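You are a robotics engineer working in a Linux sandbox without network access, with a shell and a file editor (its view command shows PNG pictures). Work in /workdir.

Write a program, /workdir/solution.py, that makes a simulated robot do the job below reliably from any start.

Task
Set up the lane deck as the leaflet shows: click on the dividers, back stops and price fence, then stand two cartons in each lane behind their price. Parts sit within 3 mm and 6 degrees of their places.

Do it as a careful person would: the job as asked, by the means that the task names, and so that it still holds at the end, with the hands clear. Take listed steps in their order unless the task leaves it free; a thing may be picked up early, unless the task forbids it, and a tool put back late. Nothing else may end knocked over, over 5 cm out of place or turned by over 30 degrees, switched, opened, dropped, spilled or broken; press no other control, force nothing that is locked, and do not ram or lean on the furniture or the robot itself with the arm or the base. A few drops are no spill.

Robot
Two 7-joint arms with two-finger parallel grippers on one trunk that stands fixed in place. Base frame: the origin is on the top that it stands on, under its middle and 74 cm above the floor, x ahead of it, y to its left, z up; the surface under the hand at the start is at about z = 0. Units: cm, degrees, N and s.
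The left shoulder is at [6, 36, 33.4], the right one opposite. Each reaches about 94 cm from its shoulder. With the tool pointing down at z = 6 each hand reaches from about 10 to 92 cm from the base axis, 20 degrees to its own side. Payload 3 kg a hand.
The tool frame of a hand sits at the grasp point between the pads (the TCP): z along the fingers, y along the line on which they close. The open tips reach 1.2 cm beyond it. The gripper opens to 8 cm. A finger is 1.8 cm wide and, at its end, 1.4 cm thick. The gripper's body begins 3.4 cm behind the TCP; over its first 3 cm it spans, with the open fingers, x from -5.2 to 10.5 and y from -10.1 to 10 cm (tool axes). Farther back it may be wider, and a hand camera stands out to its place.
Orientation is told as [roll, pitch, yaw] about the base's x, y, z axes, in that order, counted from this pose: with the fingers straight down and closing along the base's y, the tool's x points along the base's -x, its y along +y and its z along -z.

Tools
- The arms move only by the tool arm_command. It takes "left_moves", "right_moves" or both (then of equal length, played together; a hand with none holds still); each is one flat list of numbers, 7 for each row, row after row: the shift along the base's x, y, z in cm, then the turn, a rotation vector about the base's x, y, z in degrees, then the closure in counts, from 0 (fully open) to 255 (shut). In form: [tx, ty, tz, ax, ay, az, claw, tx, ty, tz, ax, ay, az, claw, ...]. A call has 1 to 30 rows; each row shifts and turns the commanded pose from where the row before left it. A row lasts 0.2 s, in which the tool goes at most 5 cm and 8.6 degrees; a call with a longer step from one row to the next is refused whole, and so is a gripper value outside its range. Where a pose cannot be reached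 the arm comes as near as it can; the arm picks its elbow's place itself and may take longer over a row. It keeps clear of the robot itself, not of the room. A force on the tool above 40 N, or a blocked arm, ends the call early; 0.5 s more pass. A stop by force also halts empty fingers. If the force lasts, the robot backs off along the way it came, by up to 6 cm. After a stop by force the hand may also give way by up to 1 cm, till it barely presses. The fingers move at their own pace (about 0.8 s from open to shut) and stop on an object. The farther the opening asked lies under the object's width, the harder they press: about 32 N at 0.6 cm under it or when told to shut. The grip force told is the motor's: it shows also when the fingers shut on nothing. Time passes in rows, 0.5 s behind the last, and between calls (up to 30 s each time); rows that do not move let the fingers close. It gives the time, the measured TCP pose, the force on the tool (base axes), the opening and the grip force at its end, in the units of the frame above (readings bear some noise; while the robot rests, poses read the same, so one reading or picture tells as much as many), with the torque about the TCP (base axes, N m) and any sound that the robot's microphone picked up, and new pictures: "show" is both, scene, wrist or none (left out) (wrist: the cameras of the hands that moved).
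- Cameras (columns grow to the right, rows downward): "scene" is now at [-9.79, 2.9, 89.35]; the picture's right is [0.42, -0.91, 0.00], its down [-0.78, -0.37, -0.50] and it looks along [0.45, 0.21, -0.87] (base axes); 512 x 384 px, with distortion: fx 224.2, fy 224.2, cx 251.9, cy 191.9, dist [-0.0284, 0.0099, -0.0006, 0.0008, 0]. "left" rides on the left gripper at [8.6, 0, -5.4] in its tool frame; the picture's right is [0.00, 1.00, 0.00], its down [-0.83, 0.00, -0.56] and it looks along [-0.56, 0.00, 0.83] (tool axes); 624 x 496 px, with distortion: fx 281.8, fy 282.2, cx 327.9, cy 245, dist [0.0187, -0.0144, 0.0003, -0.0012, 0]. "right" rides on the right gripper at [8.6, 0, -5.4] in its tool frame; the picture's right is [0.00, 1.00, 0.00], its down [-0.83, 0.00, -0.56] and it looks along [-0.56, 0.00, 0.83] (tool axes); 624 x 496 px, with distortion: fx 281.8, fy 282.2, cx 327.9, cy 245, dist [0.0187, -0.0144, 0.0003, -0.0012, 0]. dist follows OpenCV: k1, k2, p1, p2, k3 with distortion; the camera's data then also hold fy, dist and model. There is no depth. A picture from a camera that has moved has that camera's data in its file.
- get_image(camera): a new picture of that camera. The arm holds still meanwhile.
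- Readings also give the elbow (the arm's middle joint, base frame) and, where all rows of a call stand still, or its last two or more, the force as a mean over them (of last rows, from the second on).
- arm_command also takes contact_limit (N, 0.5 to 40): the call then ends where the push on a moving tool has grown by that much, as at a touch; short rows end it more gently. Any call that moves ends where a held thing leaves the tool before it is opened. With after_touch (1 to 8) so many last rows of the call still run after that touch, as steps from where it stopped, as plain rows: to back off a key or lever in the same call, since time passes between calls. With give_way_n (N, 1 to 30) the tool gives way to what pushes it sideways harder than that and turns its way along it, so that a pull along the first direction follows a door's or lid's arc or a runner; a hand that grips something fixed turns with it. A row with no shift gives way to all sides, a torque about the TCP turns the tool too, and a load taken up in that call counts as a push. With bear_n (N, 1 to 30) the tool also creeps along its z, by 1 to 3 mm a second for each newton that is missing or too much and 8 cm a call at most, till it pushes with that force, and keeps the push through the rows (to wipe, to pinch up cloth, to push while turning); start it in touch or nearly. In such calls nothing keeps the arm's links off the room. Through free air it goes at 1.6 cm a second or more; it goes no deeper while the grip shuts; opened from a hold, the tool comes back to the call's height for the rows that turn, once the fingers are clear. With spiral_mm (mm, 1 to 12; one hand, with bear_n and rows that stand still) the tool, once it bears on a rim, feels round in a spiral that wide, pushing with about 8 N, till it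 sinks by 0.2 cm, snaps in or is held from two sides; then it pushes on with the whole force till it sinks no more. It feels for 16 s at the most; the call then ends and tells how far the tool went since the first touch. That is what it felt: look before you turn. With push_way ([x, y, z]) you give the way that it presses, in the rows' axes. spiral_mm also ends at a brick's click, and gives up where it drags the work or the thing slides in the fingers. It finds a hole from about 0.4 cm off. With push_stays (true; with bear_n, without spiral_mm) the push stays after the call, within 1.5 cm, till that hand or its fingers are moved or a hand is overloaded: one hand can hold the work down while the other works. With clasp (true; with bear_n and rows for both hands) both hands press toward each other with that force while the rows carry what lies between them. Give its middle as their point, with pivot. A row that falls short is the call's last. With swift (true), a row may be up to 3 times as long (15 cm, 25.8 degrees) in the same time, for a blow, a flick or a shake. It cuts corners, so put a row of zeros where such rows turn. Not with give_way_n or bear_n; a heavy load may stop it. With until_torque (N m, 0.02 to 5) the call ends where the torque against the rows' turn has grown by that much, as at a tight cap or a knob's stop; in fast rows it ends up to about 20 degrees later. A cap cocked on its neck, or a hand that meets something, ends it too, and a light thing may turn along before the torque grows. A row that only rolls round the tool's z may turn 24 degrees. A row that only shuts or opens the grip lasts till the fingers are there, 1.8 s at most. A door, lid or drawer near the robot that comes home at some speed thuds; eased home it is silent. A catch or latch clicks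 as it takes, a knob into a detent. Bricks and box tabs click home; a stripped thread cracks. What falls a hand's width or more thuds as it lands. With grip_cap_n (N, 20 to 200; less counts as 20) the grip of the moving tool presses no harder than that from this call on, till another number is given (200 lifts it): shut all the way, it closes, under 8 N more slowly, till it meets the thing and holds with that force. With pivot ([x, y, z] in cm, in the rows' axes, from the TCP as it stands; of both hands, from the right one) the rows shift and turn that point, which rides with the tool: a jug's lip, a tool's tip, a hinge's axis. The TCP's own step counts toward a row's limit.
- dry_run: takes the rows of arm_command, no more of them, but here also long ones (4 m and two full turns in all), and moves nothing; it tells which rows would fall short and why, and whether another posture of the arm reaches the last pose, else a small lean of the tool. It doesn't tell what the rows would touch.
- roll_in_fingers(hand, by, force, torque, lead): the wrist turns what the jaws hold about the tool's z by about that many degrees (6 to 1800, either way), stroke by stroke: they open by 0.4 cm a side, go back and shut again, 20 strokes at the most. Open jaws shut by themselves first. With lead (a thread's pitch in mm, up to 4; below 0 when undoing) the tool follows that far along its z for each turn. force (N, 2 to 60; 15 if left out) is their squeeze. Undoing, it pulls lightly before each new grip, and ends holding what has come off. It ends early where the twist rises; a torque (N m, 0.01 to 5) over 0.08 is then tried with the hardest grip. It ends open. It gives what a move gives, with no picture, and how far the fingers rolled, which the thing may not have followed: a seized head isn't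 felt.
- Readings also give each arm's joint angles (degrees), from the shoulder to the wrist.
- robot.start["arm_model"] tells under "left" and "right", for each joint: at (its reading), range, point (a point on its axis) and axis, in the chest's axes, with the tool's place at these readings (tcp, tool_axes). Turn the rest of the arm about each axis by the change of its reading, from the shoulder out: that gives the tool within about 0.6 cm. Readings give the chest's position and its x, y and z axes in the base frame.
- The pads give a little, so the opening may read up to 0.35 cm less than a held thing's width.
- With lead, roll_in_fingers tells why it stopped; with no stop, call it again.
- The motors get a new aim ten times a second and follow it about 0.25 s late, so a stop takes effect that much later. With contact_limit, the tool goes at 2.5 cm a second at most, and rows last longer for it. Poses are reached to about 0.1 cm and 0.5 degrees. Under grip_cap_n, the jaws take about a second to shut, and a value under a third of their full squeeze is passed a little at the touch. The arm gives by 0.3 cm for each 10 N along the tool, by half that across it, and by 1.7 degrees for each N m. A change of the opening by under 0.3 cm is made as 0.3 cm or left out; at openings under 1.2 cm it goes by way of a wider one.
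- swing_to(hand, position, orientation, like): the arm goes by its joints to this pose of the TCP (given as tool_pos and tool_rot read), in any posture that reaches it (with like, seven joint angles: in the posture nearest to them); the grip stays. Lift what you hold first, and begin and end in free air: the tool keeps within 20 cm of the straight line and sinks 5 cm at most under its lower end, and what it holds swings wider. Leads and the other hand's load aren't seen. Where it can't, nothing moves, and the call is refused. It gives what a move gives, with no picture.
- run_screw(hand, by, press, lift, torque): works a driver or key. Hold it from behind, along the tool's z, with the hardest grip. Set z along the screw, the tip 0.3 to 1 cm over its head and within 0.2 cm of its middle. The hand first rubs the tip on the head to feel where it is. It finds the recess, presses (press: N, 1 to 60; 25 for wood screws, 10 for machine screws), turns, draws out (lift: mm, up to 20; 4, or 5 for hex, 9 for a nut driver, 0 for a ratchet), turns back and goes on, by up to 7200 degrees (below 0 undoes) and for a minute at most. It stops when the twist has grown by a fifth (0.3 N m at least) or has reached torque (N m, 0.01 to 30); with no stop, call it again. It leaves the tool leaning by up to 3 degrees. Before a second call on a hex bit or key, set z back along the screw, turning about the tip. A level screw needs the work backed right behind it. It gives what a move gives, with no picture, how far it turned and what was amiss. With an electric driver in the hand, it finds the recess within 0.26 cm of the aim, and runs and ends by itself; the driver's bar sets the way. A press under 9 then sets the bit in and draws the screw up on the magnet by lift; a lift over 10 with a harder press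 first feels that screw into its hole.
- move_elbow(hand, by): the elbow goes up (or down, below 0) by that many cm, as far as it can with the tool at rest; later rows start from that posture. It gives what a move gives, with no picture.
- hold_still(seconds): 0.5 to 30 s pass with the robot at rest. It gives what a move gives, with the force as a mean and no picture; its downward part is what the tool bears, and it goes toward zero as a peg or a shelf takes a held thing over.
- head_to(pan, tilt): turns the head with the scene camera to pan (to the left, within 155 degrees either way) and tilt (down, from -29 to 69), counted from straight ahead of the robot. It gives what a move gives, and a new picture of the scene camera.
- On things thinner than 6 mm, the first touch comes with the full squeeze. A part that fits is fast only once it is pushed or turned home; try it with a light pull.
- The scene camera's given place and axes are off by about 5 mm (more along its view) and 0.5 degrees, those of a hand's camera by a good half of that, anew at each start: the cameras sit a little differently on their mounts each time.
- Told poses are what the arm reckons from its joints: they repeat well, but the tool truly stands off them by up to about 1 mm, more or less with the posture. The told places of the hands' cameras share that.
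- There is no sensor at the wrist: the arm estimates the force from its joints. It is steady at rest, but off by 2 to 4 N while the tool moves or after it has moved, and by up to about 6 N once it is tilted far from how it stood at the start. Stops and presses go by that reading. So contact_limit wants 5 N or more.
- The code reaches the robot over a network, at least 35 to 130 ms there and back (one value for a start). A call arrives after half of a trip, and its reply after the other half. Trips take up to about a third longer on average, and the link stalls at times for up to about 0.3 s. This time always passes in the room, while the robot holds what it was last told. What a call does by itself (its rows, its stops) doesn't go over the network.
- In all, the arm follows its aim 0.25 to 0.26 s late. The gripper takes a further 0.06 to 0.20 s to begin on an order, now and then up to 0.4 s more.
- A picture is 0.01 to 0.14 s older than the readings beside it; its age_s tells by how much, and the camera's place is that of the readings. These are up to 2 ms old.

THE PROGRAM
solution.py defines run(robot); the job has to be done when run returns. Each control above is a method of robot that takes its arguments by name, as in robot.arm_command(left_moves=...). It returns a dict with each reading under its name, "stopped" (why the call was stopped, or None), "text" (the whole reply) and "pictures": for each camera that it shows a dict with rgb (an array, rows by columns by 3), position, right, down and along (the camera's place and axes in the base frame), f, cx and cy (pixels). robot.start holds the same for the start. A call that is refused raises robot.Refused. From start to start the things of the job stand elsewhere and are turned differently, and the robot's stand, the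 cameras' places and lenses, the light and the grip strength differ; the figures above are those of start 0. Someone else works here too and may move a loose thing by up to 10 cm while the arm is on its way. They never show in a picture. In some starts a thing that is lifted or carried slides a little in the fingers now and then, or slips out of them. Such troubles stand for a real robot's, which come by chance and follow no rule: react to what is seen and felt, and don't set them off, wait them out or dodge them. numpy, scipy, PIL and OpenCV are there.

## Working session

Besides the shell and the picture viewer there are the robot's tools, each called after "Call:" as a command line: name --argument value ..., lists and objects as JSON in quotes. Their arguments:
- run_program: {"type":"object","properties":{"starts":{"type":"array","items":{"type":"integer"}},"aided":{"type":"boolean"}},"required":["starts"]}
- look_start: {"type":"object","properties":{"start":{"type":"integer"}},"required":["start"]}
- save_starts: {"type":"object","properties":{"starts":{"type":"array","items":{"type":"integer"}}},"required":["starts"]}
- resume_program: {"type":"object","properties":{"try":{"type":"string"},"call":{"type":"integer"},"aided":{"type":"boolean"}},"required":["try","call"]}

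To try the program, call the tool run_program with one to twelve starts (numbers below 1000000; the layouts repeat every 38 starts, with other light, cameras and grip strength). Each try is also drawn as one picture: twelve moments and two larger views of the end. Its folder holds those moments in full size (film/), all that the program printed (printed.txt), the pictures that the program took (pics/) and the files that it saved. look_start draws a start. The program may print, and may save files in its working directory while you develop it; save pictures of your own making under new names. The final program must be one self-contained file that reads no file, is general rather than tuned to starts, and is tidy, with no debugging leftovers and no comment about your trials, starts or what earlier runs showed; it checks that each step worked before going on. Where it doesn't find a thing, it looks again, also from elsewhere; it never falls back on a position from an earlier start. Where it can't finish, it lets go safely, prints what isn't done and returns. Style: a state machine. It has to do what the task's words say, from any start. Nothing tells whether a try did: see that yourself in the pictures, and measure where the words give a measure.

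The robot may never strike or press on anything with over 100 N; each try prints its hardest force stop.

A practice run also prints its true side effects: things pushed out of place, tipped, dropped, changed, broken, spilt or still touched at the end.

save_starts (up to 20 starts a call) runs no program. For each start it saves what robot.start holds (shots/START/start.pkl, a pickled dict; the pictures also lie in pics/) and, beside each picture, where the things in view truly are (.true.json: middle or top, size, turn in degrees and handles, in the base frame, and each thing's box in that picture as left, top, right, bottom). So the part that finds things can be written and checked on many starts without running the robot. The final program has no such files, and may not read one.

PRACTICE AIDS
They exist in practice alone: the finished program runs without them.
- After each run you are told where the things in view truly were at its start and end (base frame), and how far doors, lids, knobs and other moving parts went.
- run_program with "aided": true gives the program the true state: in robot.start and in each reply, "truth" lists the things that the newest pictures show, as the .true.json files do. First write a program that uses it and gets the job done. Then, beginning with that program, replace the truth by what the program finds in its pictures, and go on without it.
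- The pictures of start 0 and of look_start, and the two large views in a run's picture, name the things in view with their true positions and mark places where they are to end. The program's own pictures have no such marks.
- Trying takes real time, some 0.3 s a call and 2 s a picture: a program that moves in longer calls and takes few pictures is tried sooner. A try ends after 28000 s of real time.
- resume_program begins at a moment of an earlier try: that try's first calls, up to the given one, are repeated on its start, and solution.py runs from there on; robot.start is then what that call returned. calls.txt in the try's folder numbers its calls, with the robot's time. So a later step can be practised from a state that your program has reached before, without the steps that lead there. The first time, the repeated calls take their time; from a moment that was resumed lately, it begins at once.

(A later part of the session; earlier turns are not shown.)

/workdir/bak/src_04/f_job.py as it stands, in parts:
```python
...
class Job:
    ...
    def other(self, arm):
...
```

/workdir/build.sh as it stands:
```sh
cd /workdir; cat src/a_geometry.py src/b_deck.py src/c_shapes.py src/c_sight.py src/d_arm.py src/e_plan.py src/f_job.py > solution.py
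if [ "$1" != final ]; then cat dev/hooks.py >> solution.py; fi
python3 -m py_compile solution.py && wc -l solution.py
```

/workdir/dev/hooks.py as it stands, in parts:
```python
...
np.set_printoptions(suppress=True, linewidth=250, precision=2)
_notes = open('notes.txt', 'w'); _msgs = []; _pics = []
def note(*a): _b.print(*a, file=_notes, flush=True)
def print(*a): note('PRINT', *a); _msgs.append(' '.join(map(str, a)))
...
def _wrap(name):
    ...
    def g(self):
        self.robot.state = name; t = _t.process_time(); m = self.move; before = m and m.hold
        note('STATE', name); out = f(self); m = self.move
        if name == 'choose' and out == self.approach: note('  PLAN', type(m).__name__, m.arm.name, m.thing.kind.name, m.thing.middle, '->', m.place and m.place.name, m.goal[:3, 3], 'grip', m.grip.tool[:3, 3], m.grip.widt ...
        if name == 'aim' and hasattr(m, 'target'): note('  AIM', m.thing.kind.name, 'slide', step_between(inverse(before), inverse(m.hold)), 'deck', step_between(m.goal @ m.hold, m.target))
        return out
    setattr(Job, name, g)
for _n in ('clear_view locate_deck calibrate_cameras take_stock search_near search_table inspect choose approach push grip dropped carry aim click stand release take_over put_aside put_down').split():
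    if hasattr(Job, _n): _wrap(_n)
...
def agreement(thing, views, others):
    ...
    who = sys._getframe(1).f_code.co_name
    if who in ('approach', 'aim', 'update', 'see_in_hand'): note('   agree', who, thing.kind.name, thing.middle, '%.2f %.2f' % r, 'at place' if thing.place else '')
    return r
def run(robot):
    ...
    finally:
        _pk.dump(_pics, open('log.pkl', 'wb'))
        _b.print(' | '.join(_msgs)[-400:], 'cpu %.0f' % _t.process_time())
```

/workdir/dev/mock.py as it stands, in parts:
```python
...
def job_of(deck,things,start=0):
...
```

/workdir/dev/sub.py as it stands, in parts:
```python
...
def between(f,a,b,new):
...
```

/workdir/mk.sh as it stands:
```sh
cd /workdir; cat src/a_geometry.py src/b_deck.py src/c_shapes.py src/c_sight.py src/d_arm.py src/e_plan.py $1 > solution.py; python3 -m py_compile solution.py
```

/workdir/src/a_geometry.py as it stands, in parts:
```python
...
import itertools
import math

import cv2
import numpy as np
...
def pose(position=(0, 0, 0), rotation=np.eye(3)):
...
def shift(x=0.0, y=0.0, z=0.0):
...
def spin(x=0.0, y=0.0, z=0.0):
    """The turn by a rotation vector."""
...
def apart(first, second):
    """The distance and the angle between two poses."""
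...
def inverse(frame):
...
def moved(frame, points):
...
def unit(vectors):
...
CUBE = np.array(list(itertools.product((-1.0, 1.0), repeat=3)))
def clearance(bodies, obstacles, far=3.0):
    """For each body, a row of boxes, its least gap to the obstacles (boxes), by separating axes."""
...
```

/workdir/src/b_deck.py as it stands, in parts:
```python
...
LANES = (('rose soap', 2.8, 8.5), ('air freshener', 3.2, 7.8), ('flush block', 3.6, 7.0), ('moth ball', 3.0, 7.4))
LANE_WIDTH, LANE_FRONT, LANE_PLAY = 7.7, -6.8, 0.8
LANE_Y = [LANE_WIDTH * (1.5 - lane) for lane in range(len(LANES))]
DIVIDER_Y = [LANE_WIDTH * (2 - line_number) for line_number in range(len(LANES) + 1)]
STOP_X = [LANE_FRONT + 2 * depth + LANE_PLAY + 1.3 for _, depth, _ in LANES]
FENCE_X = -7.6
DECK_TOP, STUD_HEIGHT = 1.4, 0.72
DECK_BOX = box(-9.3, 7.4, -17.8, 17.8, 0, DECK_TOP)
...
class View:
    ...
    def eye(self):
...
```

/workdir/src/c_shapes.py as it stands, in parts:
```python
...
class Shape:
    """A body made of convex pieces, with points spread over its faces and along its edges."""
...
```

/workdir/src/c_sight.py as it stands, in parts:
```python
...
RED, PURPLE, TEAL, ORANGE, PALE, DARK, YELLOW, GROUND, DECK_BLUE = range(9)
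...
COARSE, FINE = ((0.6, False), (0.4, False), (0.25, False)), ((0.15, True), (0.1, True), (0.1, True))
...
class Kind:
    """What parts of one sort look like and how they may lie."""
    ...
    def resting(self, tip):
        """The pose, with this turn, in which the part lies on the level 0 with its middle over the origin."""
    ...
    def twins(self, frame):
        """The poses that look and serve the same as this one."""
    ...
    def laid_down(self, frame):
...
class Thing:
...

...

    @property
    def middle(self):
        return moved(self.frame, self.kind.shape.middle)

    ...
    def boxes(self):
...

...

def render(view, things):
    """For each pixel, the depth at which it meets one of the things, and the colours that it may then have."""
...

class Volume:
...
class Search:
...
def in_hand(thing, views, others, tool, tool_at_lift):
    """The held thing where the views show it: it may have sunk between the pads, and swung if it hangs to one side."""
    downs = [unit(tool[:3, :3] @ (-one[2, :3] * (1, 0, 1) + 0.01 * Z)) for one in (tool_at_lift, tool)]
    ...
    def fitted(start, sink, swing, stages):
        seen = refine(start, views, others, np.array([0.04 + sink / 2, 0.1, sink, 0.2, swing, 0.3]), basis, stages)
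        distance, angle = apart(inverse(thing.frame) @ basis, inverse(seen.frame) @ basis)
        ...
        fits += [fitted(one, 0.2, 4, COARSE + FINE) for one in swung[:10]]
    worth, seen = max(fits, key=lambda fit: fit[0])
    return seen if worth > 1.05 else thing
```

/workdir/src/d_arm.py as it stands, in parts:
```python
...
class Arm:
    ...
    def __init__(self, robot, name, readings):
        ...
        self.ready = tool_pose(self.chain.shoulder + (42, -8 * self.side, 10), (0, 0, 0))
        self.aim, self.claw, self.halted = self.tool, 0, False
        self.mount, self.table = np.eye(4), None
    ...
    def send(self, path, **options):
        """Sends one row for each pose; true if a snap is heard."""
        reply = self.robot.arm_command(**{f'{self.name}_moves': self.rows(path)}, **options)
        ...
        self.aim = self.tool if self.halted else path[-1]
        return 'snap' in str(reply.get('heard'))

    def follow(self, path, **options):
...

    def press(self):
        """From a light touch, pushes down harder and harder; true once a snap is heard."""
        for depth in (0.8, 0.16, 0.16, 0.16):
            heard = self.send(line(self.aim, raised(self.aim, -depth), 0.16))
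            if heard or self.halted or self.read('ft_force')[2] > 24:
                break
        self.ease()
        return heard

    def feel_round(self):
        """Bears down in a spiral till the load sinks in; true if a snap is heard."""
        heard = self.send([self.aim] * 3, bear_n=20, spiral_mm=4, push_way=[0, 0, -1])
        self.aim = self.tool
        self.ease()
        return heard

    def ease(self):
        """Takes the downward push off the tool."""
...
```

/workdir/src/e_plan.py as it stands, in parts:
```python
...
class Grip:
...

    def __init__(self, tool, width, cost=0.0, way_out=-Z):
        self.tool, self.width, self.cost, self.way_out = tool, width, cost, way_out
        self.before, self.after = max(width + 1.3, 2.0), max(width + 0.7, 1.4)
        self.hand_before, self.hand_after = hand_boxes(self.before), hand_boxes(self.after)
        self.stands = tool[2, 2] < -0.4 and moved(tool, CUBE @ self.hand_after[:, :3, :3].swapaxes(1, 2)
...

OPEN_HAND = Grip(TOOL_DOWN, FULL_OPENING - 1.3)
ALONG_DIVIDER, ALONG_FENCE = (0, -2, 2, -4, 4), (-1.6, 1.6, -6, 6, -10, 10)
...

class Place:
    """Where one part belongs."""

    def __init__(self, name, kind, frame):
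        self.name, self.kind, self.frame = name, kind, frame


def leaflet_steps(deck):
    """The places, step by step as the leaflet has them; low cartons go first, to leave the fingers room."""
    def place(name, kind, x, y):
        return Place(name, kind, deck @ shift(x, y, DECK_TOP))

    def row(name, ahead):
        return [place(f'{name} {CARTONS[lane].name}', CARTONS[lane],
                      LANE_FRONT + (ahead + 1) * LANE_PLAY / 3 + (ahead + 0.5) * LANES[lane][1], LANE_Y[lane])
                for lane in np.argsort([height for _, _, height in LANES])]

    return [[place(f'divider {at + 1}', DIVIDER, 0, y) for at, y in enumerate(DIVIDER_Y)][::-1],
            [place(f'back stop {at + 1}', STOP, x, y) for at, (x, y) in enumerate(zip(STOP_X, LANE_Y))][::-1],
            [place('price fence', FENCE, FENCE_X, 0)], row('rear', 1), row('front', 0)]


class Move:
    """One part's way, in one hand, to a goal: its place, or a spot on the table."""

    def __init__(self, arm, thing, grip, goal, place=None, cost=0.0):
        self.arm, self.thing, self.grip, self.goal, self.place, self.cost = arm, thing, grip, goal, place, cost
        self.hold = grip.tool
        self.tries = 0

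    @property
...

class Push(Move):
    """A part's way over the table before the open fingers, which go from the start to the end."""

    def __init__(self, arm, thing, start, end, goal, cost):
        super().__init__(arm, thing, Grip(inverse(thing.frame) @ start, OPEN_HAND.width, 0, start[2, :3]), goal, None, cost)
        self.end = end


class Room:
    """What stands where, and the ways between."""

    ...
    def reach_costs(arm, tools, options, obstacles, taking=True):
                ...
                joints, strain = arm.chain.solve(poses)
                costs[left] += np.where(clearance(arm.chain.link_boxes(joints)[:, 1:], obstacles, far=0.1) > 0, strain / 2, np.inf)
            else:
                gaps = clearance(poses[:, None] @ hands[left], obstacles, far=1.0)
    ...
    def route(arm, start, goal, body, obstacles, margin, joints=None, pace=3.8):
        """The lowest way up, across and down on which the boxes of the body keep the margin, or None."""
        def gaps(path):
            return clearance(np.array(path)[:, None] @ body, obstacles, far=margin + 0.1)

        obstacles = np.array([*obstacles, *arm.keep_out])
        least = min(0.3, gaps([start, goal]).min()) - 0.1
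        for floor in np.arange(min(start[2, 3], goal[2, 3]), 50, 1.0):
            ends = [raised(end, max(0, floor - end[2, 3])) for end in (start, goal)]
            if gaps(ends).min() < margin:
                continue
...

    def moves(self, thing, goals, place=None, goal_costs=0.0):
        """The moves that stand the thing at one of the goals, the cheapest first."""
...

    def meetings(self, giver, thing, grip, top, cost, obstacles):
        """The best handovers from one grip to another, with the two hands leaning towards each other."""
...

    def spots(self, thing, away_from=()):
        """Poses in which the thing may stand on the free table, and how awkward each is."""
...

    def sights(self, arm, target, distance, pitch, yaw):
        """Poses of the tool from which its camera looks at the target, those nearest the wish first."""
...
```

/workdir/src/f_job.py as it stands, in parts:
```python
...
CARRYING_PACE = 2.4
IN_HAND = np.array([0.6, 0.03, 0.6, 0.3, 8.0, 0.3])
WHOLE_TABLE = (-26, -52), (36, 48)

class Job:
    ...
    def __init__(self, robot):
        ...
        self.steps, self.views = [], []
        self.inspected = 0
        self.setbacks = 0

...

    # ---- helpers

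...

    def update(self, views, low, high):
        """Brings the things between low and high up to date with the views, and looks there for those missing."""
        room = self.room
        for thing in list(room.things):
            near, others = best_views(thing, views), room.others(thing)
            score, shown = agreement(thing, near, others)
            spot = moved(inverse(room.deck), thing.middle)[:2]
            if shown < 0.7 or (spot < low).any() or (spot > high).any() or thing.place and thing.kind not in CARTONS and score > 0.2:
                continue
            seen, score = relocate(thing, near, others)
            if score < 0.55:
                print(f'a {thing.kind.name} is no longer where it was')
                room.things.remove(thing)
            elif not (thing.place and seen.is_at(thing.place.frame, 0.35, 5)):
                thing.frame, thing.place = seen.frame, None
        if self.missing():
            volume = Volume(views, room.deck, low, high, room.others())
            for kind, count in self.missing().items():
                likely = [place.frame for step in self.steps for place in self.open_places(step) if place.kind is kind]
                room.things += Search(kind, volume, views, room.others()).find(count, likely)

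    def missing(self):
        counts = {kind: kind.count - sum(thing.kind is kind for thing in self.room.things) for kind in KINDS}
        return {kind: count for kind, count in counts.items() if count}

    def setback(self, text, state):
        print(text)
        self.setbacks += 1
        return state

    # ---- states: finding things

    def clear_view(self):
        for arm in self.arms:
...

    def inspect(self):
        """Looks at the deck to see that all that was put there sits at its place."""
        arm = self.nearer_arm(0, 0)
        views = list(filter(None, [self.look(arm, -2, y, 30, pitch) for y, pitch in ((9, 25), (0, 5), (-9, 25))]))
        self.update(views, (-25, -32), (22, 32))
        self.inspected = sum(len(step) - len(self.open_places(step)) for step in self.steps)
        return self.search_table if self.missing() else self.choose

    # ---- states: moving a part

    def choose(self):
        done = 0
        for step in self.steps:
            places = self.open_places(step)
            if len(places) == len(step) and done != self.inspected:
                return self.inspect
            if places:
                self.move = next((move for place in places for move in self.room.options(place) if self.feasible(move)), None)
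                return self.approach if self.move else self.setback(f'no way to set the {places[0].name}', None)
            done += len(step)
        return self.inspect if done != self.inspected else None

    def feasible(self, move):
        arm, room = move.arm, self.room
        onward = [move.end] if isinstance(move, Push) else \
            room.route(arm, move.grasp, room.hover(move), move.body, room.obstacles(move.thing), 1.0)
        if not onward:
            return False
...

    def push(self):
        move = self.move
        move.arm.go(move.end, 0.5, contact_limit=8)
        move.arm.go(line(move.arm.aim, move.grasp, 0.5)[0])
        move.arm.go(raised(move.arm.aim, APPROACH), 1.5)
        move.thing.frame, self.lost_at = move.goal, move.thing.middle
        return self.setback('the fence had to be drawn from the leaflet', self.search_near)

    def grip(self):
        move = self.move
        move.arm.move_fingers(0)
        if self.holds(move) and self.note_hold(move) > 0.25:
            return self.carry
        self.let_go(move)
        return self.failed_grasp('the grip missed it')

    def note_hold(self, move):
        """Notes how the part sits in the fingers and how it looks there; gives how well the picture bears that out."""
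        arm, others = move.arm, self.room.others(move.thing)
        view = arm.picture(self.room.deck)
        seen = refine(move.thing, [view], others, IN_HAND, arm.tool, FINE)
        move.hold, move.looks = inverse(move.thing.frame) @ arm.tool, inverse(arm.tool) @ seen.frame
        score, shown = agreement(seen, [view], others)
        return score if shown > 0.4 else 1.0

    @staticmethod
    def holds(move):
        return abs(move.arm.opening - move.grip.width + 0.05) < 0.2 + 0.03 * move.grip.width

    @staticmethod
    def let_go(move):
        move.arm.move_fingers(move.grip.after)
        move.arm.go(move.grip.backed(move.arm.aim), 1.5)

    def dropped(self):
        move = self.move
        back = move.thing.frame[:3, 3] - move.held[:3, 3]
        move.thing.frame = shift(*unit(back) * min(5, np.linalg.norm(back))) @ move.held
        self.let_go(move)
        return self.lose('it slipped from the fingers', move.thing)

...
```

```bash
cd /workdir && cp -r src bak/src_06 && python3 - <<'E'
from dev.sub import *
sub(S,"np.array([0.04 + sink / 2, 0.1, sink, 0.2, swing, 0.3])","np.array([0.15, 0.1, sink, 0.2, swing, 0.3])")
sub(S,'''    worth, seen = max(fits, key=lambda fit: fit[0])
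    return seen if worth > 1.05 else thing
''','''    worth, seen = max(fits, key=lambda fit: fit[0])
    return seen if worth > 1.05 else None
''')
sub(S,'''"""The held thing where the views show it: it may have sunk between the pads, and swung if it hangs to one side."""''','''"""The held thing where the views show it, or None: it may have sunk between the pads, and swung if it hangs to a side."""''')
sub(S,'''def render(view''','''def stands_at(thing, frame, views, others):
    """Whether the views show the carton at this pose, and not a little before or behind it."""
    fits = [refine(Thing(thing.kind, frame @ shift(ahead)), views, others, stages=COARSE[1:] + FINE) for ahead in (0, 0.45, -0.45)]
    scores = [likeness(fit, views, others) for fit in fits]
    return max(scores) > 0.9 and fits[np.argmax(scores)].is_at(frame, 0.36, 5)


def render(view''')

# ---- arm
sub(A,"self.aim, self.claw, self.halted = self.tool, 0, False","self.aim, self.claw, self.halted, self.last_sound = self.tool, 0, False, None")
sub(A,'''"""Sends one row for each pose; true if a snap is heard."""''','''"""Sends one row for each pose, and notes whether a part is heard to snap on or to pop off."""''')
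sub(A,'''        return 'snap' in str(reply.get('heard'))
''','''        for sound in re.findall(r'\\b(snap|pop)', str(reply.get('heard'))):
            self.last_sound = sound
''')
sub('src/a_geometry.py','import math\n','import math\nimport re\n')
between(A,'    def press(self):','    def ease(self)','''    def press(self):
        """From a light touch, pushes down harder and harder till a snap is heard, giving way to the sides."""
        for depth in (0.8, 0.16, 0.16, 0.16, 0.16):
            aside = 0.012 * self.read('ft_force')[:2] * (depth < 0.8)
            self.send(line(self.aim, shift(*aside, -depth) @ self.aim, 0.16))
            if self.last_sound == 'snap' or self.halted or self.read('ft_force')[2] > 25:
                break
        self.ease()

    def feel_round(self):
        """Bears down in a spiral till the load sinks in."""
        self.send([self.aim] * 3, bear_n=20, spiral_mm=4, push_way=[0, 0, -1])
        self.aim = self.tool
        self.ease()

''')
sub(A,'''    @property
    def keep_out(self):''','''    def hand_as_thing(self):
        return Thing(Kind('hand', Shape(*(moved(part, CUBE) for part in hand_boxes(self.opening))), PALE, [], False, 1), self.tool)

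    @property
    def keep_out(self):''')

# ---- plan
sub(P,'''    def __init__(self, tool, width, cost=0.0, way_out=-Z):
        self.tool, self.width, self.cost, self.way_out = tool, width, cost, way_out
        self.before, self.after = max(width + 1.3, 2.0), max(width + 0.7, 1.4)
''','''    def __init__(self, tool, width, cost=0.0, way_out=-Z, openings=None):
        self.tool, self.width, self.cost, self.way_out = tool, width, cost, way_out
        self.before, self.after = openings or (max(width + 1.3, 2.0), max(width + 0.7, 1.4))
''')
sub(P,"OPEN_HAND = Grip(TOOL_DOWN, FULL_OPENING - 1.3)","OPEN_HAND, SHUT_HAND = (Grip(TOOL_DOWN, opening, openings=(opening, opening)) for opening in (FULL_OPENING, 0.0))")
between(P,'class Place:','class Move:','''class Place:
    """Where one part belongs, and its rank in the order of the work."""

    def __init__(self, name, kind, frame, rank):
        self.name, self.kind, self.frame, self.rank = name, kind, frame, rank


def leaflet_steps(deck):
    """The places, step by step as the leaflet has them; low cartons go first, to leave the fingers room."""
    ranks = itertools.count()

    def place(name, kind, x, y):
        return Place(name, kind, deck @ shift(x, y, DECK_TOP), next(ranks))

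    def row(name, ahead):
        return [place(f'{name} {CARTONS[lane].name}', CARTONS[lane],
                      LANE_FRONT + 0.2 + 0.3 * ahead + (ahead + 0.5) * LANES[lane][1], LANE_Y[lane])
                for lane in np.argsort([height for _, _, height in LANES])]

    return [[place(f'divider {at + 1}', DIVIDER, 0, DIVIDER_Y[at]) for at in reversed(range(len(DIVIDER_Y)))],
            [place(f'back stop {at + 1}', STOP, STOP_X[at], LANE_Y[at]) for at in reversed(range(len(LANES)))],
            [place('price fence', FENCE, FENCE_X, 0)], row('rear', 1), row('front', 0)]


''')
sub(P,'''        self.hold = grip.tool
        self.tries = 0
''','''        self.hold, self.tries = grip.tool, 0
        self.tool_at_lift = self.target = None
''')
between(P,'class Push(Move):','class Room:','''class Push(Move):
    """A part's way before the fingers, which go from the start to the end."""

    def __init__(self, arm, thing, fingers, start, end, goal, cost):
        grip = Grip(inverse(thing.frame) @ start, fingers.width, 0, start[2, :3], (fingers.width,) * 2)
        super().__init__(arm, thing, grip, goal, None, cost)
        self.end = end


''')
sub(P,'''                costs[left] += np.where(clearance(arm.chain.link_boxes(joints)[:, 1:], obstacles, far=0.1) > 0, strain / 2, np.inf)
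''','''                links = arm.chain.link_boxes(joints)[:, 1:]
                costs[left] += np.where(clearance(links, obstacles, far=0.1) > 0, strain / 2, np.inf)
                costs[left] += (6 - clearance(links, arm.keep_out[:1], far=6)) / 3
''')
sub(P,'''        def gaps(path):
            return clearance(np.array(path)[:, None] @ body, obstacles, far=margin + 0.1)

        obstacles = np.array([*obstacles, *arm.keep_out])
''','''        def gaps(path):
            bodies = np.array(path)[:, None] @ body
            return np.minimum(clearance(bodies, obstacles[~tall], margin + 0.1), clearance(bodies, obstacles[tall], margin + 0.1) + slack)

        obstacles = np.array([*obstacles, *arm.keep_out])
        tall = obstacles[:, 2, 3] + np.abs(obstacles[:, 2, :3]).sum(1) > 50
        slack = margin + 0.3 - clearance(np.array([start, goal])[:, None] @ body, obstacles[tall], margin + 0.3).min()
''')
between(P,'    def moves(self','    def meetings(','''    def endings(self, arm, thing, takes, goals, goal_costs, place=None):
        """The moves that set the thing down at one of the goals, from takes given as (cost, grip)."""
        found = []
        for cost, grip in takes[:max(12, 300 // len(goals))] if len(goals) else ():
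            costs = cost + goal_costs + self.reach_costs(arm, goals @ grip.tool, [grip] * len(goals), self.obstacles(thing), False)
            found += [Move(arm, thing, grip, goal, place, cost) for goal, cost in zip(goals, costs) if np.isfinite(cost)]
        return found

    def moves(self, thing, goals, goal_costs, place=None):
        """The moves that stand the thing at one of the goals, the cheapest first."""
        found = []
        for arm in self.arms:
            takes = [(cost, grip) for cost, grip in self.takes(arm, thing) if grip.stands]
            if place and thing.kind not in CARTONS:
                takes = [(cost + grip.cost, grip) for cost, grip in takes if np.abs(grip.tool[:2, 3]).max() < 2.1]
            found += self.endings(arm, thing, takes, goals, goal_costs, place)
        return cheapest_first(found)

    def placings(self, thing, place):
        """The moves that bring the standing thing to the place, the cheapest first."""
        goals = np.array(place.kind.twins(place.frame))
        turns = np.array([apart(thing.frame, goal)[1] for goal in goals])
        return self.moves(thing, goals, turns / 120 + apart(thing.frame, place.frame)[0] / 15, place)

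    def handovers(self, giver, thing, takes):
        """The moves that hold the thing out to the other hand, from takes given as (cost, grip)."""
        tops, obstacles, pairs = TOP_GRIPS[thing.kind], self.obstacles(thing), []
        for cost, grip in takes[:40]:
            costs = crowding([top.tool @ top.hand_before for top in tops], grip.tool @ grip.hand_after)
            costs += [cost + top.cost / 2 for top in tops]
            pairs += [(costs[at], grip, tops[at]) for at in np.argsort(costs)[:2] if np.isfinite(costs[at])]
        return [move for cost, grip, top in sorted(pairs, key=lambda pair: pair[0])[:8]
                for move in self.meetings(giver, thing, grip, top, cost, obstacles)]

''')
between(P,'    def spots(self','    def sights(','''    def spots(self, thing, tip=np.eye(4), away_from=()):
        """Poses in which the thing, turned so, may rest on the free table, and how awkward each is."""
        spots = np.array([(x, y, yaw) for x in (-14, -6, 2, 9, 12, 15) for y in range(-42, 43, 6) for yaw in range(-180, 180, 45)])
        frames = np.array([self.deck @ shift(x, y) @ spin(z=yaw) for x, y, yaw in spots]) @ thing.kind.resting(tip)
        gaps = clearance(frames[:, None] @ thing.kind.shape.boxes, self.obstacles(thing)[1:], far=6)
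        costs = np.linalg.norm(frames[:, :3, 3] - thing.middle, axis=1) / 20 + (6 - gaps) / 2 + np.abs(spots[:, 1]) / 30
        costs += np.abs(spots[:, 2]) / 180 * (tip[2, 2] == 1)
        for point in away_from:
            gaps[np.linalg.norm(frames[:, :3, 3] - point, axis=1) < 17] = 0
        best = [at for at in np.argsort(costs) if gaps[at] > 2][:120]
        return frames[best], costs[best]

    def pushes(self, thing):
        """The ways to shove the thing to where it is easier to grip, the cheapest first."""
        fingers, obstacles, found = OPEN_HAND if thing.kind is FENCE else SHUT_HAND, self.obstacles(thing), []
        if thing.kind is FENCE:
            ways = [(0, aside, 1.55 + lean / 100, lean, 0) for lean in (0, 3, 6, 10) for aside in (0, -1.5, 1.5, -3, 3)]
        else:
            ways = [(heading, 0, thing.lowest + height, 0, yaw)
                    for heading in range(0, 360, 45) for height in (1.55, 2.2, 3.2) for yaw in range(0, 360, 90)]
        for heading, group in itertools.groupby(ways, key=lambda way: way[0]):
            course = shift(*thing.middle[:2]) @ pose(rotation=self.deck[:3, :3]) @ spin(z=heading)
            lanes = np.array([[course @ shift(behind, aside, height) @ spin(y=-lean) @ spin(z=yaw) @ TOOL_DOWN
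                               for behind in np.arange(10, -14, -0.1)] for _, aside, height, lean, yaw in group])

            def meeting(frame, gap):
                gaps = [clearance(lane[:, None] @ fingers.hand_before, frame @ thing.kind.shape.boxes, 1) for lane in lanes]
                return np.array([lane[np.argmax(gap > along)] for lane, along in zip(lanes, gaps)])

            local, starts = inverse(course) @ thing.frame, meeting(thing.frame, 0.4)
            squared = spin(z=math.degrees(math.atan(local[0, 1] / local[1, 1])) if thing.kind is FENCE else 0)
            start_costs = [self.reach_costs(arm, starts, [fingers] * len(lanes), self.obstacles()) for arm in self.arms]
            for distance in np.arange(1.5, 12, 0.5 if thing.kind is FENCE else 1.5) if np.isfinite(start_costs).any() else ():
                goal = course @ shift(-distance) @ squared @ local
                room = clearance([raised(goal, 0.3) @ thing.kind.shape.boxes], obstacles)[0]
                if room < -0.3:
                    break
                ends = meeting(goal, 0)
                afterwards = min([20, *(cost for arm in self.arms for cost, _ in self.suppose(thing, goal, self.takes, arm, thing))])
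                for arm, costs in zip(self.arms, start_costs):
                    costs = costs + self.reach_costs(arm, ends, [fingers] * len(lanes), obstacles) + afterwards + distance / 10
                    found += [Push(arm, thing, fingers, start, end, goal, cost + abs(moved(inverse(course), end[:3, 3])[1]) / 5)
                              for start, end, cost in zip(starts, ends, costs) if np.isfinite(cost) and start[2, 3] == end[2, 3]]
        return cheapest_first(found)

    @staticmethod
    def suppose(thing, frame, question, *arguments):
        """The answer to the question if the thing stood in that pose."""
        true_frame, thing.frame = thing.frame, frame
        answer = question(*arguments)
        thing.frame = true_frame
        return answer

    def rightings(self, thing, away_from=()):
        """Moves that stand the thing on the free table or, if it has fallen, hand it over to be stood there."""
        yield from self.moves(thing, *self.spots(thing, away_from=away_from))[:200:8]
        if not thing.upright:
            yield from cheapest_first([move for arm in self.arms for move in self.handovers(arm, thing, self.takes(arm, thing))])[:12]

    def layings(self, thing):
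        """Moves that lay the fallen thing, as it is, on the free table where it can be righted."""
        spots = self.spots(thing, pose(rotation=thing.frame[:3, :3]))
        moves = cheapest_first([move for arm in self.arms for move in self.endings(arm, thing, self.takes(arm, thing), *spots)])
        tried = []
        for move in moves:
            if len(tried) < 8 and not any(np.less(apart(move.goal, goal), (15, 30)).all() for goal in [thing.frame, *tried]):
                tried.append(move.goal)
                if self.suppose(thing, thing.kind.laid_down(move.goal), lambda: any(self.rightings(thing))):
                    yield from [other for other in moves if other.goal is move.goal or np.allclose(other.goal, move.goal)][:3]

    def shifts(self, thing, away_from=()):
        """Moves that bring the thing nearer to standing free on the table."""
        yield from self.rightings(thing, away_from)
        if not thing.upright:
            yield from self.layings(thing)

    def options(self, place):
        """Moves that help to fill the place, the most direct first."""
        loose = [thing for thing in self.things if not thing.place]
        on_deck = [thing for thing in loose if clearance([thing.boxes], [self.deck @ DECK_BOX @ np.diag((1, 1, 12, 1))])[0] < 0]
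        intruders = [thing for thing in on_deck if clearance([thing.boxes], place.frame @ place.kind.shape.boxes)[0] < 0.1]
        fitting = [thing for thing in loose if thing.kind is place.kind and set(intruders) <= {thing}]
        for thing in on_deck:
            if thing in fitting and thing.upright:
                yield from self.placings(thing, place)[:6]
            yield from self.shifts(thing)
        for thing in on_deck:
            yield from self.pushes(thing)[:6]
        moves = [move for thing in fitting if thing.upright for move in self.placings(thing, place)]
        yield from sorted(moves, key=lambda move: move.cost + move.arm.parked)[:12]
        for thing in sorted(fitting, key=lambda thing: not thing.upright):
            for move in self.shifts(thing):
                if not thing.upright or not thing.is_at(move.goal, 3, 20) and self.suppose(thing, move.goal, self.placings, thing, place):
                    yield move
            if thing.kind is FENCE:
                yield from self.pushes(thing)[:6]
        cramped = [thing.middle for thing in (intruders or fitting)[:1]] + [place.frame[:3, 3]]
        movable = loose + [thing for thing in self.things if thing.kind in CARTONS and thing.place and thing.place.rank > place.rank]
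        gaps = [np.linalg.norm(thing.middle - cramped, axis=1).min() for thing in movable]
        for thing in [movable[at] for at in np.argsort(gaps) if 0 < gaps[at] < 15]:
            yield from self.shifts(thing, cramped)
        for thing in fitting:
            yield from self.pushes(thing)[:6]

    def onward(self, move):
        """Other ends for a move whose part is in the hand: standing on the table, in the other hand, or laid down."""
        arm, thing = move.arm, move.thing
        takes = [(0, Grip(move.hold, move.grip.width, 0, move.grip.way_out))]
        avoided = [move.goal[:3, 3]] if move.tries > 1 and not move.place else []
        yield from cheapest_first(self.endings(arm, thing, takes, *self.spots(thing, away_from=avoided)))[:20]
        if move.tries < 2:
            yield from cheapest_first(self.handovers(arm, thing, takes))
        for tip in [pose(rotation=(move.tool_at_lift @ inverse(move.hold))[:3, :3]), *thing.kind.rests[1:]]:
            yield from cheapest_first(self.endings(arm, thing, takes, *self.spots(thing, pose(rotation=tip[:3, :3]), avoided)))[:10]

''')
sub(P,'class Room:','''def cheapest_first(moves):
    return sorted(moves, key=lambda move: move.cost)


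class Room:''')
E
```

```text
(no output)
```

```bash
cd /workdir && python3 - <<'E'
from dev.sub import *
sub(P,"if np.isfinite(cost) and start[2, 3] == end[2, 3]]","if np.isfinite(cost) and apart(start, end)[0] > 1]")
sub(J,'''IN_HAND = np.array([0.6, 0.03, 0.6, 0.3, 8.0, 0.3])
''','''MOST_SETBACKS, MOST_MOVES = 14, 80
''')
between(J,'        self.inspected = 0\n','    # ---- helpers','''        self.lost_at, self.inspected = None, []
        self.setbacks = self.moves_begun = self.dead_ends = 0

    def run(self):
        state = self.clear_view
        while state:
            try:
                state = state()
            except self.robot.Refused as refusal:
                state = self.setback(f'a call was refused: {refusal}', self.recover if self.setbacks < MOST_SETBACKS + 5 else None)
        self.finish()

''')
between(J,'    def update(self','    def missing(','''    def update(self, views, low, high):
        """Brings the things between low and high up to date with the views, and looks there for those missing."""
        room = self.room
        for thing in list(room.things):
            near, others = best_views(thing, views), room.others(thing)
            score, shown = agreement(thing, near, others)
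            spot = moved(inverse(room.deck), thing.middle)[:2]
            if shown < 0.7 or (spot < low).any() or (spot > high).any():
                continue
            if thing.place and (stands_at(thing, thing.place.frame, near, others) if thing.kind in CARTONS else score > 0.2):
                continue
            seen, score = relocate(thing, near, others)
            if thing.place and thing.kind not in CARTONS and seen.is_at(thing.place.frame, 0.35, 5):
                continue
            if thing.place:
                self.setback(f'the {thing.place.name} is off its place', None)
            thing.frame, thing.place = seen.frame, None
            if score < 0.55:
                room.things.remove(thing)
        if self.missing():
            volume = Volume(views, room.deck, low, high, room.others())
            for kind, count in self.missing().items():
                likely = [place.frame for step in self.steps for place in self.open_places(step) if place.kind is kind]
                room.things += Search(kind, volume, views, room.others()).find(count, likely)
        for place in self.open_places(self.current_step() or []):
            for thing in room.things:
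                if thing.kind is place.kind and thing.kind in CARTONS and not thing.place and thing.is_at(place.frame, 0.25, 4):
                    thing.place = place

    def current_step(self):
        return next((step for step in self.steps if self.open_places(step)), None)

''')
between(J,'    def inspect(self):','    def feasible(','''    def inspect(self):
        """Looks at the deck to see that all that was put there sits at its place."""
        arm = self.nearer_arm(0, 0)
        views = list(filter(None, [self.look(arm, -2, y, 30, pitch) for y, pitch in ((9, 25), (0, 5), (-9, 25))]))
        self.update(views, (-25, -32), (22, 32))
        self.inspected = [thing for thing in self.room.things if thing.place]
        return self.search_table if self.missing() else self.choose

    # ---- states: moving a part

    def choose(self):
        """Picks the next move; what has been set is inspected before each new step and at the end."""
        self.move, step = None, self.current_step()
        unchecked = any(thing.place and thing not in self.inspected for thing in self.room.things)
        if self.setbacks >= MOST_SETBACKS or self.moves_begun >= MOST_MOVES:
            return None
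        if step is None or unchecked and step == self.open_places(step):
            return self.inspect if unchecked else None
        places = self.open_places(step)
        self.move = next((move for place in places for move in self.room.options(place) if self.feasible(move)), None)
        if self.move is None:
            self.dead_ends += 1
            return self.setback(f'no way to set the {places[0].name}', self.search_table if self.dead_ends < 3 else None)
        self.moves_begun += 1
        return self.approach

''')
between(J,'    def push(self):',None,'''    def push(self):
        move = self.move
        move.arm.go(move.end, 0.5, contact_limit=8)
        move.arm.go(line(move.arm.aim, move.grasp, 0.5)[0])
        move.arm.go(raised(move.arm.aim, APPROACH), 1.5)
        self.room.failed_grasps.append((move.arm, move.grasp))
        move.thing.frame = move.goal
        return self.lose('it had to be pushed into the open', move.thing)

    def grip(self):
        move = self.move
        move.arm.move_fingers(0)
        if self.holds(move):
            move.thing.place, move.tool_at_lift = None, move.arm.tool
            move.hold = inverse(move.thing.frame) @ move.arm.tool
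            return self.carry
        self.let_go(move)
        return self.failed_grasp('the grip missed it')

    @staticmethod
    def holds(move):
        return abs(move.arm.opening - move.grip.width + 0.05) < 0.2 + 0.03 * move.grip.width

    @staticmethod
    def let_go(move):
        move.arm.move_fingers(move.grip.after)
        move.arm.go(move.grip.backed(move.arm.aim), 1.5)

    def dropped(self):
        move = self.move
        back = move.thing.frame[:3, 3] - move.held[:3, 3]
        move.thing.frame = shift(*unit(back) * min(5, np.linalg.norm(back))) @ move.held
        self.let_go(move)
        return self.lose('it slipped from the fingers', move.thing)

    def way_on(self, move):
        """The way for the loaded hand to just over the move's goal, or None."""
        arm, room = move.arm, self.room
        return room.route(arm, arm.tool, room.hover(move), move.body, room.obstacles(move.thing), 1.0, arm.joints, CARRYING_PACE)

    def carry(self):
        move, arm = self.move, self.move.arm
        path = self.way_on(move)
        arrived = path is not None and arm.follow(path)
        if not self.holds(move):
            return self.dropped
        if not arrived:
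            arm.go(raised(arm.aim, 3), 1.0, contact_limit=8)
            return self.setback(f'{move.thing.kind.name}: its way is barred', self.reroute)
        arm.raise_elbow()
        return self.aim

    def aim(self):
        """Sees in one picture how the part sits in the fingers and where its place is."""
        move, room = self.move, self.room
        arm, others = move.arm, room.others(move.thing)
        view = arm.picture(room.deck)
        seen = in_hand(Thing(move.thing.kind, move.held), [view], others, arm.tool, move.tool_at_lift)
        move.hold = inverse(seen.frame) @ arm.tool if seen else move.hold
        move.target = move.goal @ move.hold
        if isinstance(move, Handover):
            self.views = [view]
            return self.take_over
        if move.place and seen:
            fixed = [other for other in others if other.kind is DECK or other.place and other.kind not in CARTONS]
            move.target = deck_offset(view, fixed, [seen, *(other for other in others if other not in fixed)]) @ move.target
        if apart(arm.tool, move.target)[1] > 3 and not room.fits(move):
            return self.setback(f'{move.thing.kind.name}: it has swung in the fingers', self.reroute)
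        return self.click if move.place and move.thing.kind not in CARTONS else self.stand

    def take_over(self):
        """The other hand grips the part by its top; then the first one lets go and leaves."""
        given = self.move
        given.arm.waiting = True
        taken = self.reach_for(given)
        if taken and self.close_in(taken):
            taken.arm.move_fingers(0)
            self.let_go(given if self.holds(taken) else taken)
        self.move = taken if taken and given.arm.claw < 255 else given
        self.move.arm.waiting, self.move.arm.partner.waiting = True, False
        self.park(self.move.arm.partner)
        self.move.arm.waiting = False
        if not self.holds(self.move):
            return self.dropped
        if self.move is given:
            return self.setback(f'{given.thing.kind.name}: the other hand did not get it', self.reroute)
        taken.hold, taken.tool_at_lift = inverse(given.thing.frame) @ taken.arm.tool, taken.arm.tool
        return self.reroute

    def reach_for(self, given):
        """Brings the free hand before the part in the other one; gives its move, or None."""
        room, giver, arm, thing = self.room, given.arm, given.arm.partner, given.thing
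        for _ in range(3):
            thing.frame = expected = given.held
            move = next((move for move in room.receptions(given)
                         if self.way_to(arm, move.grip.backed(move.grasp), move.grip.before, [move.grasp] * 3)), None)
            if move is None or not self.travel(arm, move.grip.backed(move.grasp), move.grip.before):
                break
            views, others = self.views + [arm.picture(room.deck)], room.others(thing) + [giver.hand_as_thing()]
            thing.frame = (in_hand(thing, views, others, giver.tool, given.tool_at_lift) or thing).frame
            given.hold = inverse(thing.frame) @ giver.tool
            if thing.is_at(expected, 0.6, 6):
                room.failed_grasps.append((arm, move.grasp))
                return move
        return None

    def click(self):
        move, arm = self.move, self.move.arm

        def sunk():
            return arm.tool[2, 3] - move.target[2, 3] < 0.48

        arm.last_sound = None
        if arm.go(raised(move.target, STUD_HEIGHT + 0.3), 0.5, contact_limit=8) or arm.tool[2, 3] - move.target[2, 3] < 1.8:
            arm.send(line(arm.aim, raised(move.target, 0.3), 0.2))
            if arm.last_sound != 'snap':
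                arm.press() if sunk() else arm.feel_round()
            if arm.last_sound != 'snap' and arm.tool[2, 3] - move.target[2, 3] < 0.6 and self.holds(move):
                self.press_anew(move)
        if arm.last_sound == 'snap':
            return self.release
        if not self.holds(move):
            return self.dropped
        arm.go(self.room.hover(move), 0.5)
        move.tries += 1
        return self.setback(f'the {move.place.name} did not click', self.aim if move.tries < 2 else self.reroute)

    def press_anew(self, move):
        """Lets the part settle on its studs, and presses it with a new grip."""
        arm = move.arm
        arm.move_fingers(move.grip.after)
        move.hold = move.grip.tool
        arm.go(raised(move.goal @ move.hold, 0.3), 0.3, contact_limit=8)
        arm.move_fingers(0)
        if self.holds(move) and arm.last_sound != 'snap':
            arm.press()

    def stand(self):
        """Lowers the part till it touches; if it lands on an edge in its lane, it is tried a little beside."""
        move, arm = self.move, self.move.arm
        height = arm.tool[2, 3] - move.target[2, 3]
        for ahead in (0, 0.15, -0.15) if move.place else (0,):
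            target = shift(*ahead * self.room.deck[:3, 0]) @ move.target
            if arm.go(raised(target, height), 0.5, contact_limit=7) and arm.go(raised(target, 1.2), 0.5, contact_limit=7):
                arm.go(raised(target, min(0, (move.goal @ move.grip.tool - target)[2, 3]) - 0.08), 0.3, contact_limit=7)
            if not self.holds(move):
                return self.dropped
            if arm.tool[2, 3] - target[2, 3] < (0.6 if move.place else 2.0):
                return self.release
            arm.go(raised(target, height), 1.0)
        return self.setback(f'the {move.thing.kind.name} met something', self.reroute)

    def reroute(self):
        """Finds another end for the move of the part in the hand."""
        move = self.move
        if not self.holds(move):
            return self.dropped
        move.thing.frame = move.held
        for other in self.room.onward(move) if move.tries < 5 else ():
            path = self.way_on(other)
            if path and move.arm.can_follow(path + [other.goal @ other.hold] * 3):
                other.tries, other.tool_at_lift = move.tries + 1, move.tool_at_lift
                self.move = other
                return self.carry
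        return self.put_down

    def put_down(self):
        """Lowers the part in the hand onto whatever is below it."""
        move = self.move
        move.thing.frame = move.held
        move.arm.go(raised(move.arm.tool, -move.thing.lowest), 0.5, contact_limit=7)
        self.let_go(move)
        return self.lose('it was put down where it hung', move.thing)

    def release(self):
        move = self.move
        move.thing.frame, move.thing.place = move.goal, move.place
        self.inspected = [thing for thing in self.inspected if thing is not move.thing]
        self.let_go(move)
        return self.choose if move.thing.upright else self.lose('it was laid down', move.thing)

    def recover(self):
        """Starts afresh after a refused call, with the hands empty."""
        for arm in self.arms:
            arm.aim, arm.waiting = arm.tool, False
        if self.move and self.move.thing in self.room.things and self.holds(self.move):
            return self.put_down
        return self.search_table if self.steps else self.locate_deck

    def finish(self):
        if self.room:
            for arm in self.arms:
                self.park(arm)
        left = [place.name for step in self.steps for place in self.open_places(step)]
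        print('not done: ' + ', '.join(left) if left else 'the lane deck is set up' if self.steps else 'nothing is done')


def run(robot):
    Job(robot).run()
''')
sub(P,'''    def spots(self''','''    def receptions(self, given):
        """The moves by which the free hand can take the part that the other one holds out, the cheapest first."""
        arm, thing, giver_boxes = given.arm.partner, given.thing, given.arm.boxes()
        moves = [Move(arm, thing, grip, thing.frame, None, cost / 2 + crowding([thing.frame @ grip.tool @ grip.hand_before], giver_boxes)[0])
                 for cost, grip in self.takes(arm, thing, TOP_GRIPS[thing.kind])]
        return cheapest_first([move for move in moves if np.isfinite(move.cost)])[:15]

    def fits(self, move):
        """Whether the hand, as it holds the part now, has room at the goal."""
        grip = Grip(move.hold, move.grip.width, 0, move.grip.way_out)
        return bool(self.endings(move.arm, move.thing, [(0, grip)], np.array([move.goal]), 0))

    def spots(self''')
# dev hooks
sub(H,"take_over put_aside put_down","take_over reroute put_down recover")
sub(H,"if name == 'aim' and hasattr(m, 'target'):","if name == 'aim' and m.target is not None:")
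sub(H,"        if name == 'choose' and out == self.approach:","        if name in ('choose', 'reroute') and out in (self.approach, self.carry):")
sub(H,"        note('STATE', name);","""        if name in ('choose', 'reroute'): _states.append(dict(name=name, n=self.robot.n, deck=self.room.deck, clutter=self.room.clutter, readings={k: v for k, v in self.readings.items() if k not in ('pictures', 'truth')}, things=[(t.kind.name, t.frame.copy(), t.place and t.place.name) for t in self.room.others()]))
        note('STATE', name, len(_states) - 1 if name in ('choose', 'reroute') else '');""")
sub(H,"_pics = []","_pics = []; _states = []")
sub(H,"        _pk.dump(_pics, open('log.pkl', 'wb'))","        _pk.dump(_pics, open('log.pkl', 'wb')); _pk.dump(_states, open('states.pkl', 'wb'))")
sub(H,"('approach', 'aim', 'update', 'see_in_hand')","('approach', 'aim', 'update')")
E
sh build.sh; cat tmp/p2.py; cat tmp/r1.py
```

```text
2095 solution.py
# offline planning for fallen parts
from dev.mock import *
t0=time.time(); print({k.name:(len(TOP_GRIPS[k]),len(ALL_GRIPS[k])) for k in KINDS})
e=L('runs/018_start7/log.pkl')[21]; deck=e['deck']
for kind in (DIVIDER,STOP,FENCE,CARTONS[0],CARTONS[2]):
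  for rest in kind.rests[1:]:
    for yaw in ((0,100) if kind is not FENCE else (0,180)):
        j=job_of(deck,[x for x in e['things'] if x[0]=='leaflet' or 'carton' in x[0] and kind not in CARTONS]); r=j.room
        t=Thing(kind,deck@(shift(0,30) if kind is not FENCE else shift(12,10))@spin(z=yaw)@rest); r.things.append(t); t0=time.time()
        m=next((m for m in r.shifts(t) if j.feasible(m)),None)
        print(kind.name,rest[2,:3],yaw,m and (type(m).__name__,m.arm.name,'%.1f'%m.cost,m.grip.tool[:3,3],m.grip.width,'take z',m.grasp[:3,2],'put z',(m.goal@m.hold)[:3,2],m.goal[:3,3]),'%.1f s'%(time.time()-t0),flush=True)
from dev.mock import *
l=L('runs/019_start5/log.pkl'); e=l[-1]; j=job_of(e['deck'],e['things']); r=j.room
t=[t for t in r.things if not t.place and t.kind is CARTONS[1]][0]; p=j.open_places(j.steps[4])[0]; print(p.name,t.middle,t.upright)
goals=np.array(p.kind.twins(p.frame))
for a in j.arms:
    tk=r.takes(a,t); print(a.name,len(tk))
    for g in TOP_GRIPS[t.kind]:
        c=r.reach_costs(a,goals@g.tool,[g]*2,r.obstacles(t),False)
        if np.isfinite(c).any(): print('  put',g.tool[:3,3],g.width,g.tool[:3,2],g.tool[:3,1],c, [round(k,1) for k,h in tk if h is g])
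    for k,g in tk[:8]: print('  take',g.tool[:3,3],g.width,g.tool[:3,2],g.tool[:3,1],k, a.chain.solve([t.frame@g.tool])[0].round())
m=next(r.options(p)); a=m.arm
ob=r.obstacles(t); print(m.goal[:3,3])
for h in (0,2,4,8,12,16):
    ends=[raised(m.grasp,h),raised(r.hover(m),h)]
    print(h,clearance(np.array(ends)[:,None]@m.body,np.array([*ob,*a.keep_out])),a.chain.solve(ends)[1])
    first=a.chain.solve(ends[:1])[0][0]; ac=a.chain.sweep(*ends,first,a.chain.solve(ends[1:])[0][0]); q,s=a.chain.solve(ac)
    print('   ',clearance(np.array(ac)[:,None]@m.body,np.array([*ob,*a.keep_out])).min(),s.max(),clearance(a.chain.link_boxes(q)[:,1:],np.array([*ob,*a.keep_out]),far=.1).min())
```

```bash
cd /workdir && python3 - <<'E'
from dev.sub import *
between(J,"        def sunk():","        if arm.last_sound == 'snap':\n            return self.release",'''        def height():
            return arm.tool[2, 3] - move.target[2, 3]

        arm.last_sound = None
        if arm.go(raised(move.target, STUD_HEIGHT + 0.3), 0.5, contact_limit=8):
            arm.send(line(arm.aim, raised(move.target, 0.3), 0.2))
        if arm.last_sound != 'snap' and height() < 0.48:
            arm.press()
        elif arm.last_sound != 'snap' and height() < 1.8:
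            arm.feel_round()
        if arm.last_sound != 'snap' and height() < 0.6 and self.holds(move):
            self.press_anew(move)
''')
sub(J,'''                room.failed_grasps.append((arm, move.grasp))
                return move''','''                return move''')
sub(J,'''        if self.move is given:
''','''        if self.move is given:
            self.room.failed_grasps += [(taken.arm, taken.grasp)] if taken else []
''')
sub(J,"MOST_SETBACKS, MOST_MOVES = 14, 80","MOST_SETBACKS, MOST_MOVES = 20, 80")
E
sh build.sh; cat > tmp/p4.py <<'E'
# offline planning for parts fallen into lanes
from dev.mock import *
import multiprocessing as mp
e=L('runs/019_start10/log.pkl')[-1]; deck=e['deck']
def one(c):
    ri,yaw,x,lane=c; kind=STOP; rest=kind.rests[ri]
    j=job_of(deck,[t for t in e['things'] if t[0]!='back stop']); r=j.room
    for p in j.steps[1][:3-lane]: t=Thing(STOP,p.frame); t.place=p; r.things.append(t)
    t=Thing(kind,deck@shift(x,LANE_Y[lane],1.4)@spin(z=yaw)@rest)
    if clearance([t.boxes],np.concatenate([o.boxes for o in r.things]))[0]<0: return None
    r.things.append(t); t0=time.time(); p=j.open_places(j.steps[1])[0]
    m=next((m for m in r.options(p) if j.feasible(m)),None)
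    return (ri,yaw,x,lane,m and (type(m).__name__,m.thing is t,m.arm.name,'%.1f'%m.cost,m.grip.tool[:3,3],m.grip.width,'take z',m.grasp[:3,2],'goal',moved(inverse(deck),m.goal[:3,3]),m.goal[2,2].round(2)),'%.1f s'%(time.time()-t0))
if __name__=='__main__':
    for o in mp.Pool(2).imap(one,[(ri,yaw,-3,2) for ri in (1,2,4) for yaw in (0,50,90,180,250)]):
        if o: print(*o,flush=True)
E
OMP_NUM_THREADS=1 timeout 570 python3 -m tmp.p4
```

```text
2097 solution.py
1 0 -3 2 ('Move', True, 'right', '3.2', array([ 0.8 , -1.6 ,  0.42]), 0.85, 'take z', array([-0.,  0., -1.]), 'goal', array([16.98, -1.98,  1.3 ]), np.float64(0.0)) 3.6 s
1 90 -3 2 ('Handover', True, 'left', '10.3', array([1. , 0. , 0.4]), 4.2, 'take z', array([ 0.,  0., -1.]), 'goal', array([10.66,  7.15, 11.41]), np.float64(0.92)) 1.9 s
1 180 -3 2 ('Move', True, 'right', '3.1', array([0.8 , 1.6 , 0.42]), 0.85, 'take z', array([ 0., -0., -1.]), 'goal', array([12.2,  6. ,  1.3]), np.float64(0.0)) 6.0 s
2 0 -3 2 ('Move', True, 'left', '2.8', array([-1.1,  1.4,  4.6]), 0.4, 'take z', array([ 0.  ,  0.26, -0.97]), 'goal', array([12. , -2.8,  2.1]), np.float64(0.0)) 6.1 s
2 50 -3 2 ('Push', True, 'right', '0.7', array([3.09, 0.1 , 6.48]), 0.0, 'take z', array([ 0.,  0., -1.]), 'goal', array([-9.64, -2.05,  3.5 ]), np.float64(0.0)) 4.3 s
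2 90 -3 2 ('Push', True, 'right', '0.7', array([-0. ,  1.1, -3.5]), 0.0, 'take z', array([ 0.,  0., -1.]), 'goal', array([-4.3 , -3.85,  3.5 ]), np.float64(0.0)) 9.0 s
2 180 -3 2 ('Move', True, 'right', '2.3', array([-1.1,  1.4,  4.6]), 0.4, 'take z', array([ 0.,  0., -1.]), 'goal', array([12. , -2.8,  2.1]), np.float64(0.0)) 5.4 s
2 250 -3 2 ('Move', True, 'right', '3.3', array([0.8 , 1.6 , 0.42]), 0.85, 'take z', array([-0.,  0., -1.]), 'goal', array([16.18, -2.54,  2.1 ]), np.float64(0.0)) 1.6 s
4 0 -3 2 ('Move', False, 'left', '2.6', array([0. , 0. , 5.7]), 5.5, 'take z', array([ 0., -0., -1.]), 'goal', array([ 15., -18.,   0.]), np.float64(1.0)) 3.2 s
4 180 -3 2 ('Move', False, 'left', '2.6', array([0. , 0. , 5.7]), 5.5, 'take z', array([ 0., -0., -1.]), 'goal', array([ 15., -18.,   0.]), np.float64(1.0)) 3.1 s
```

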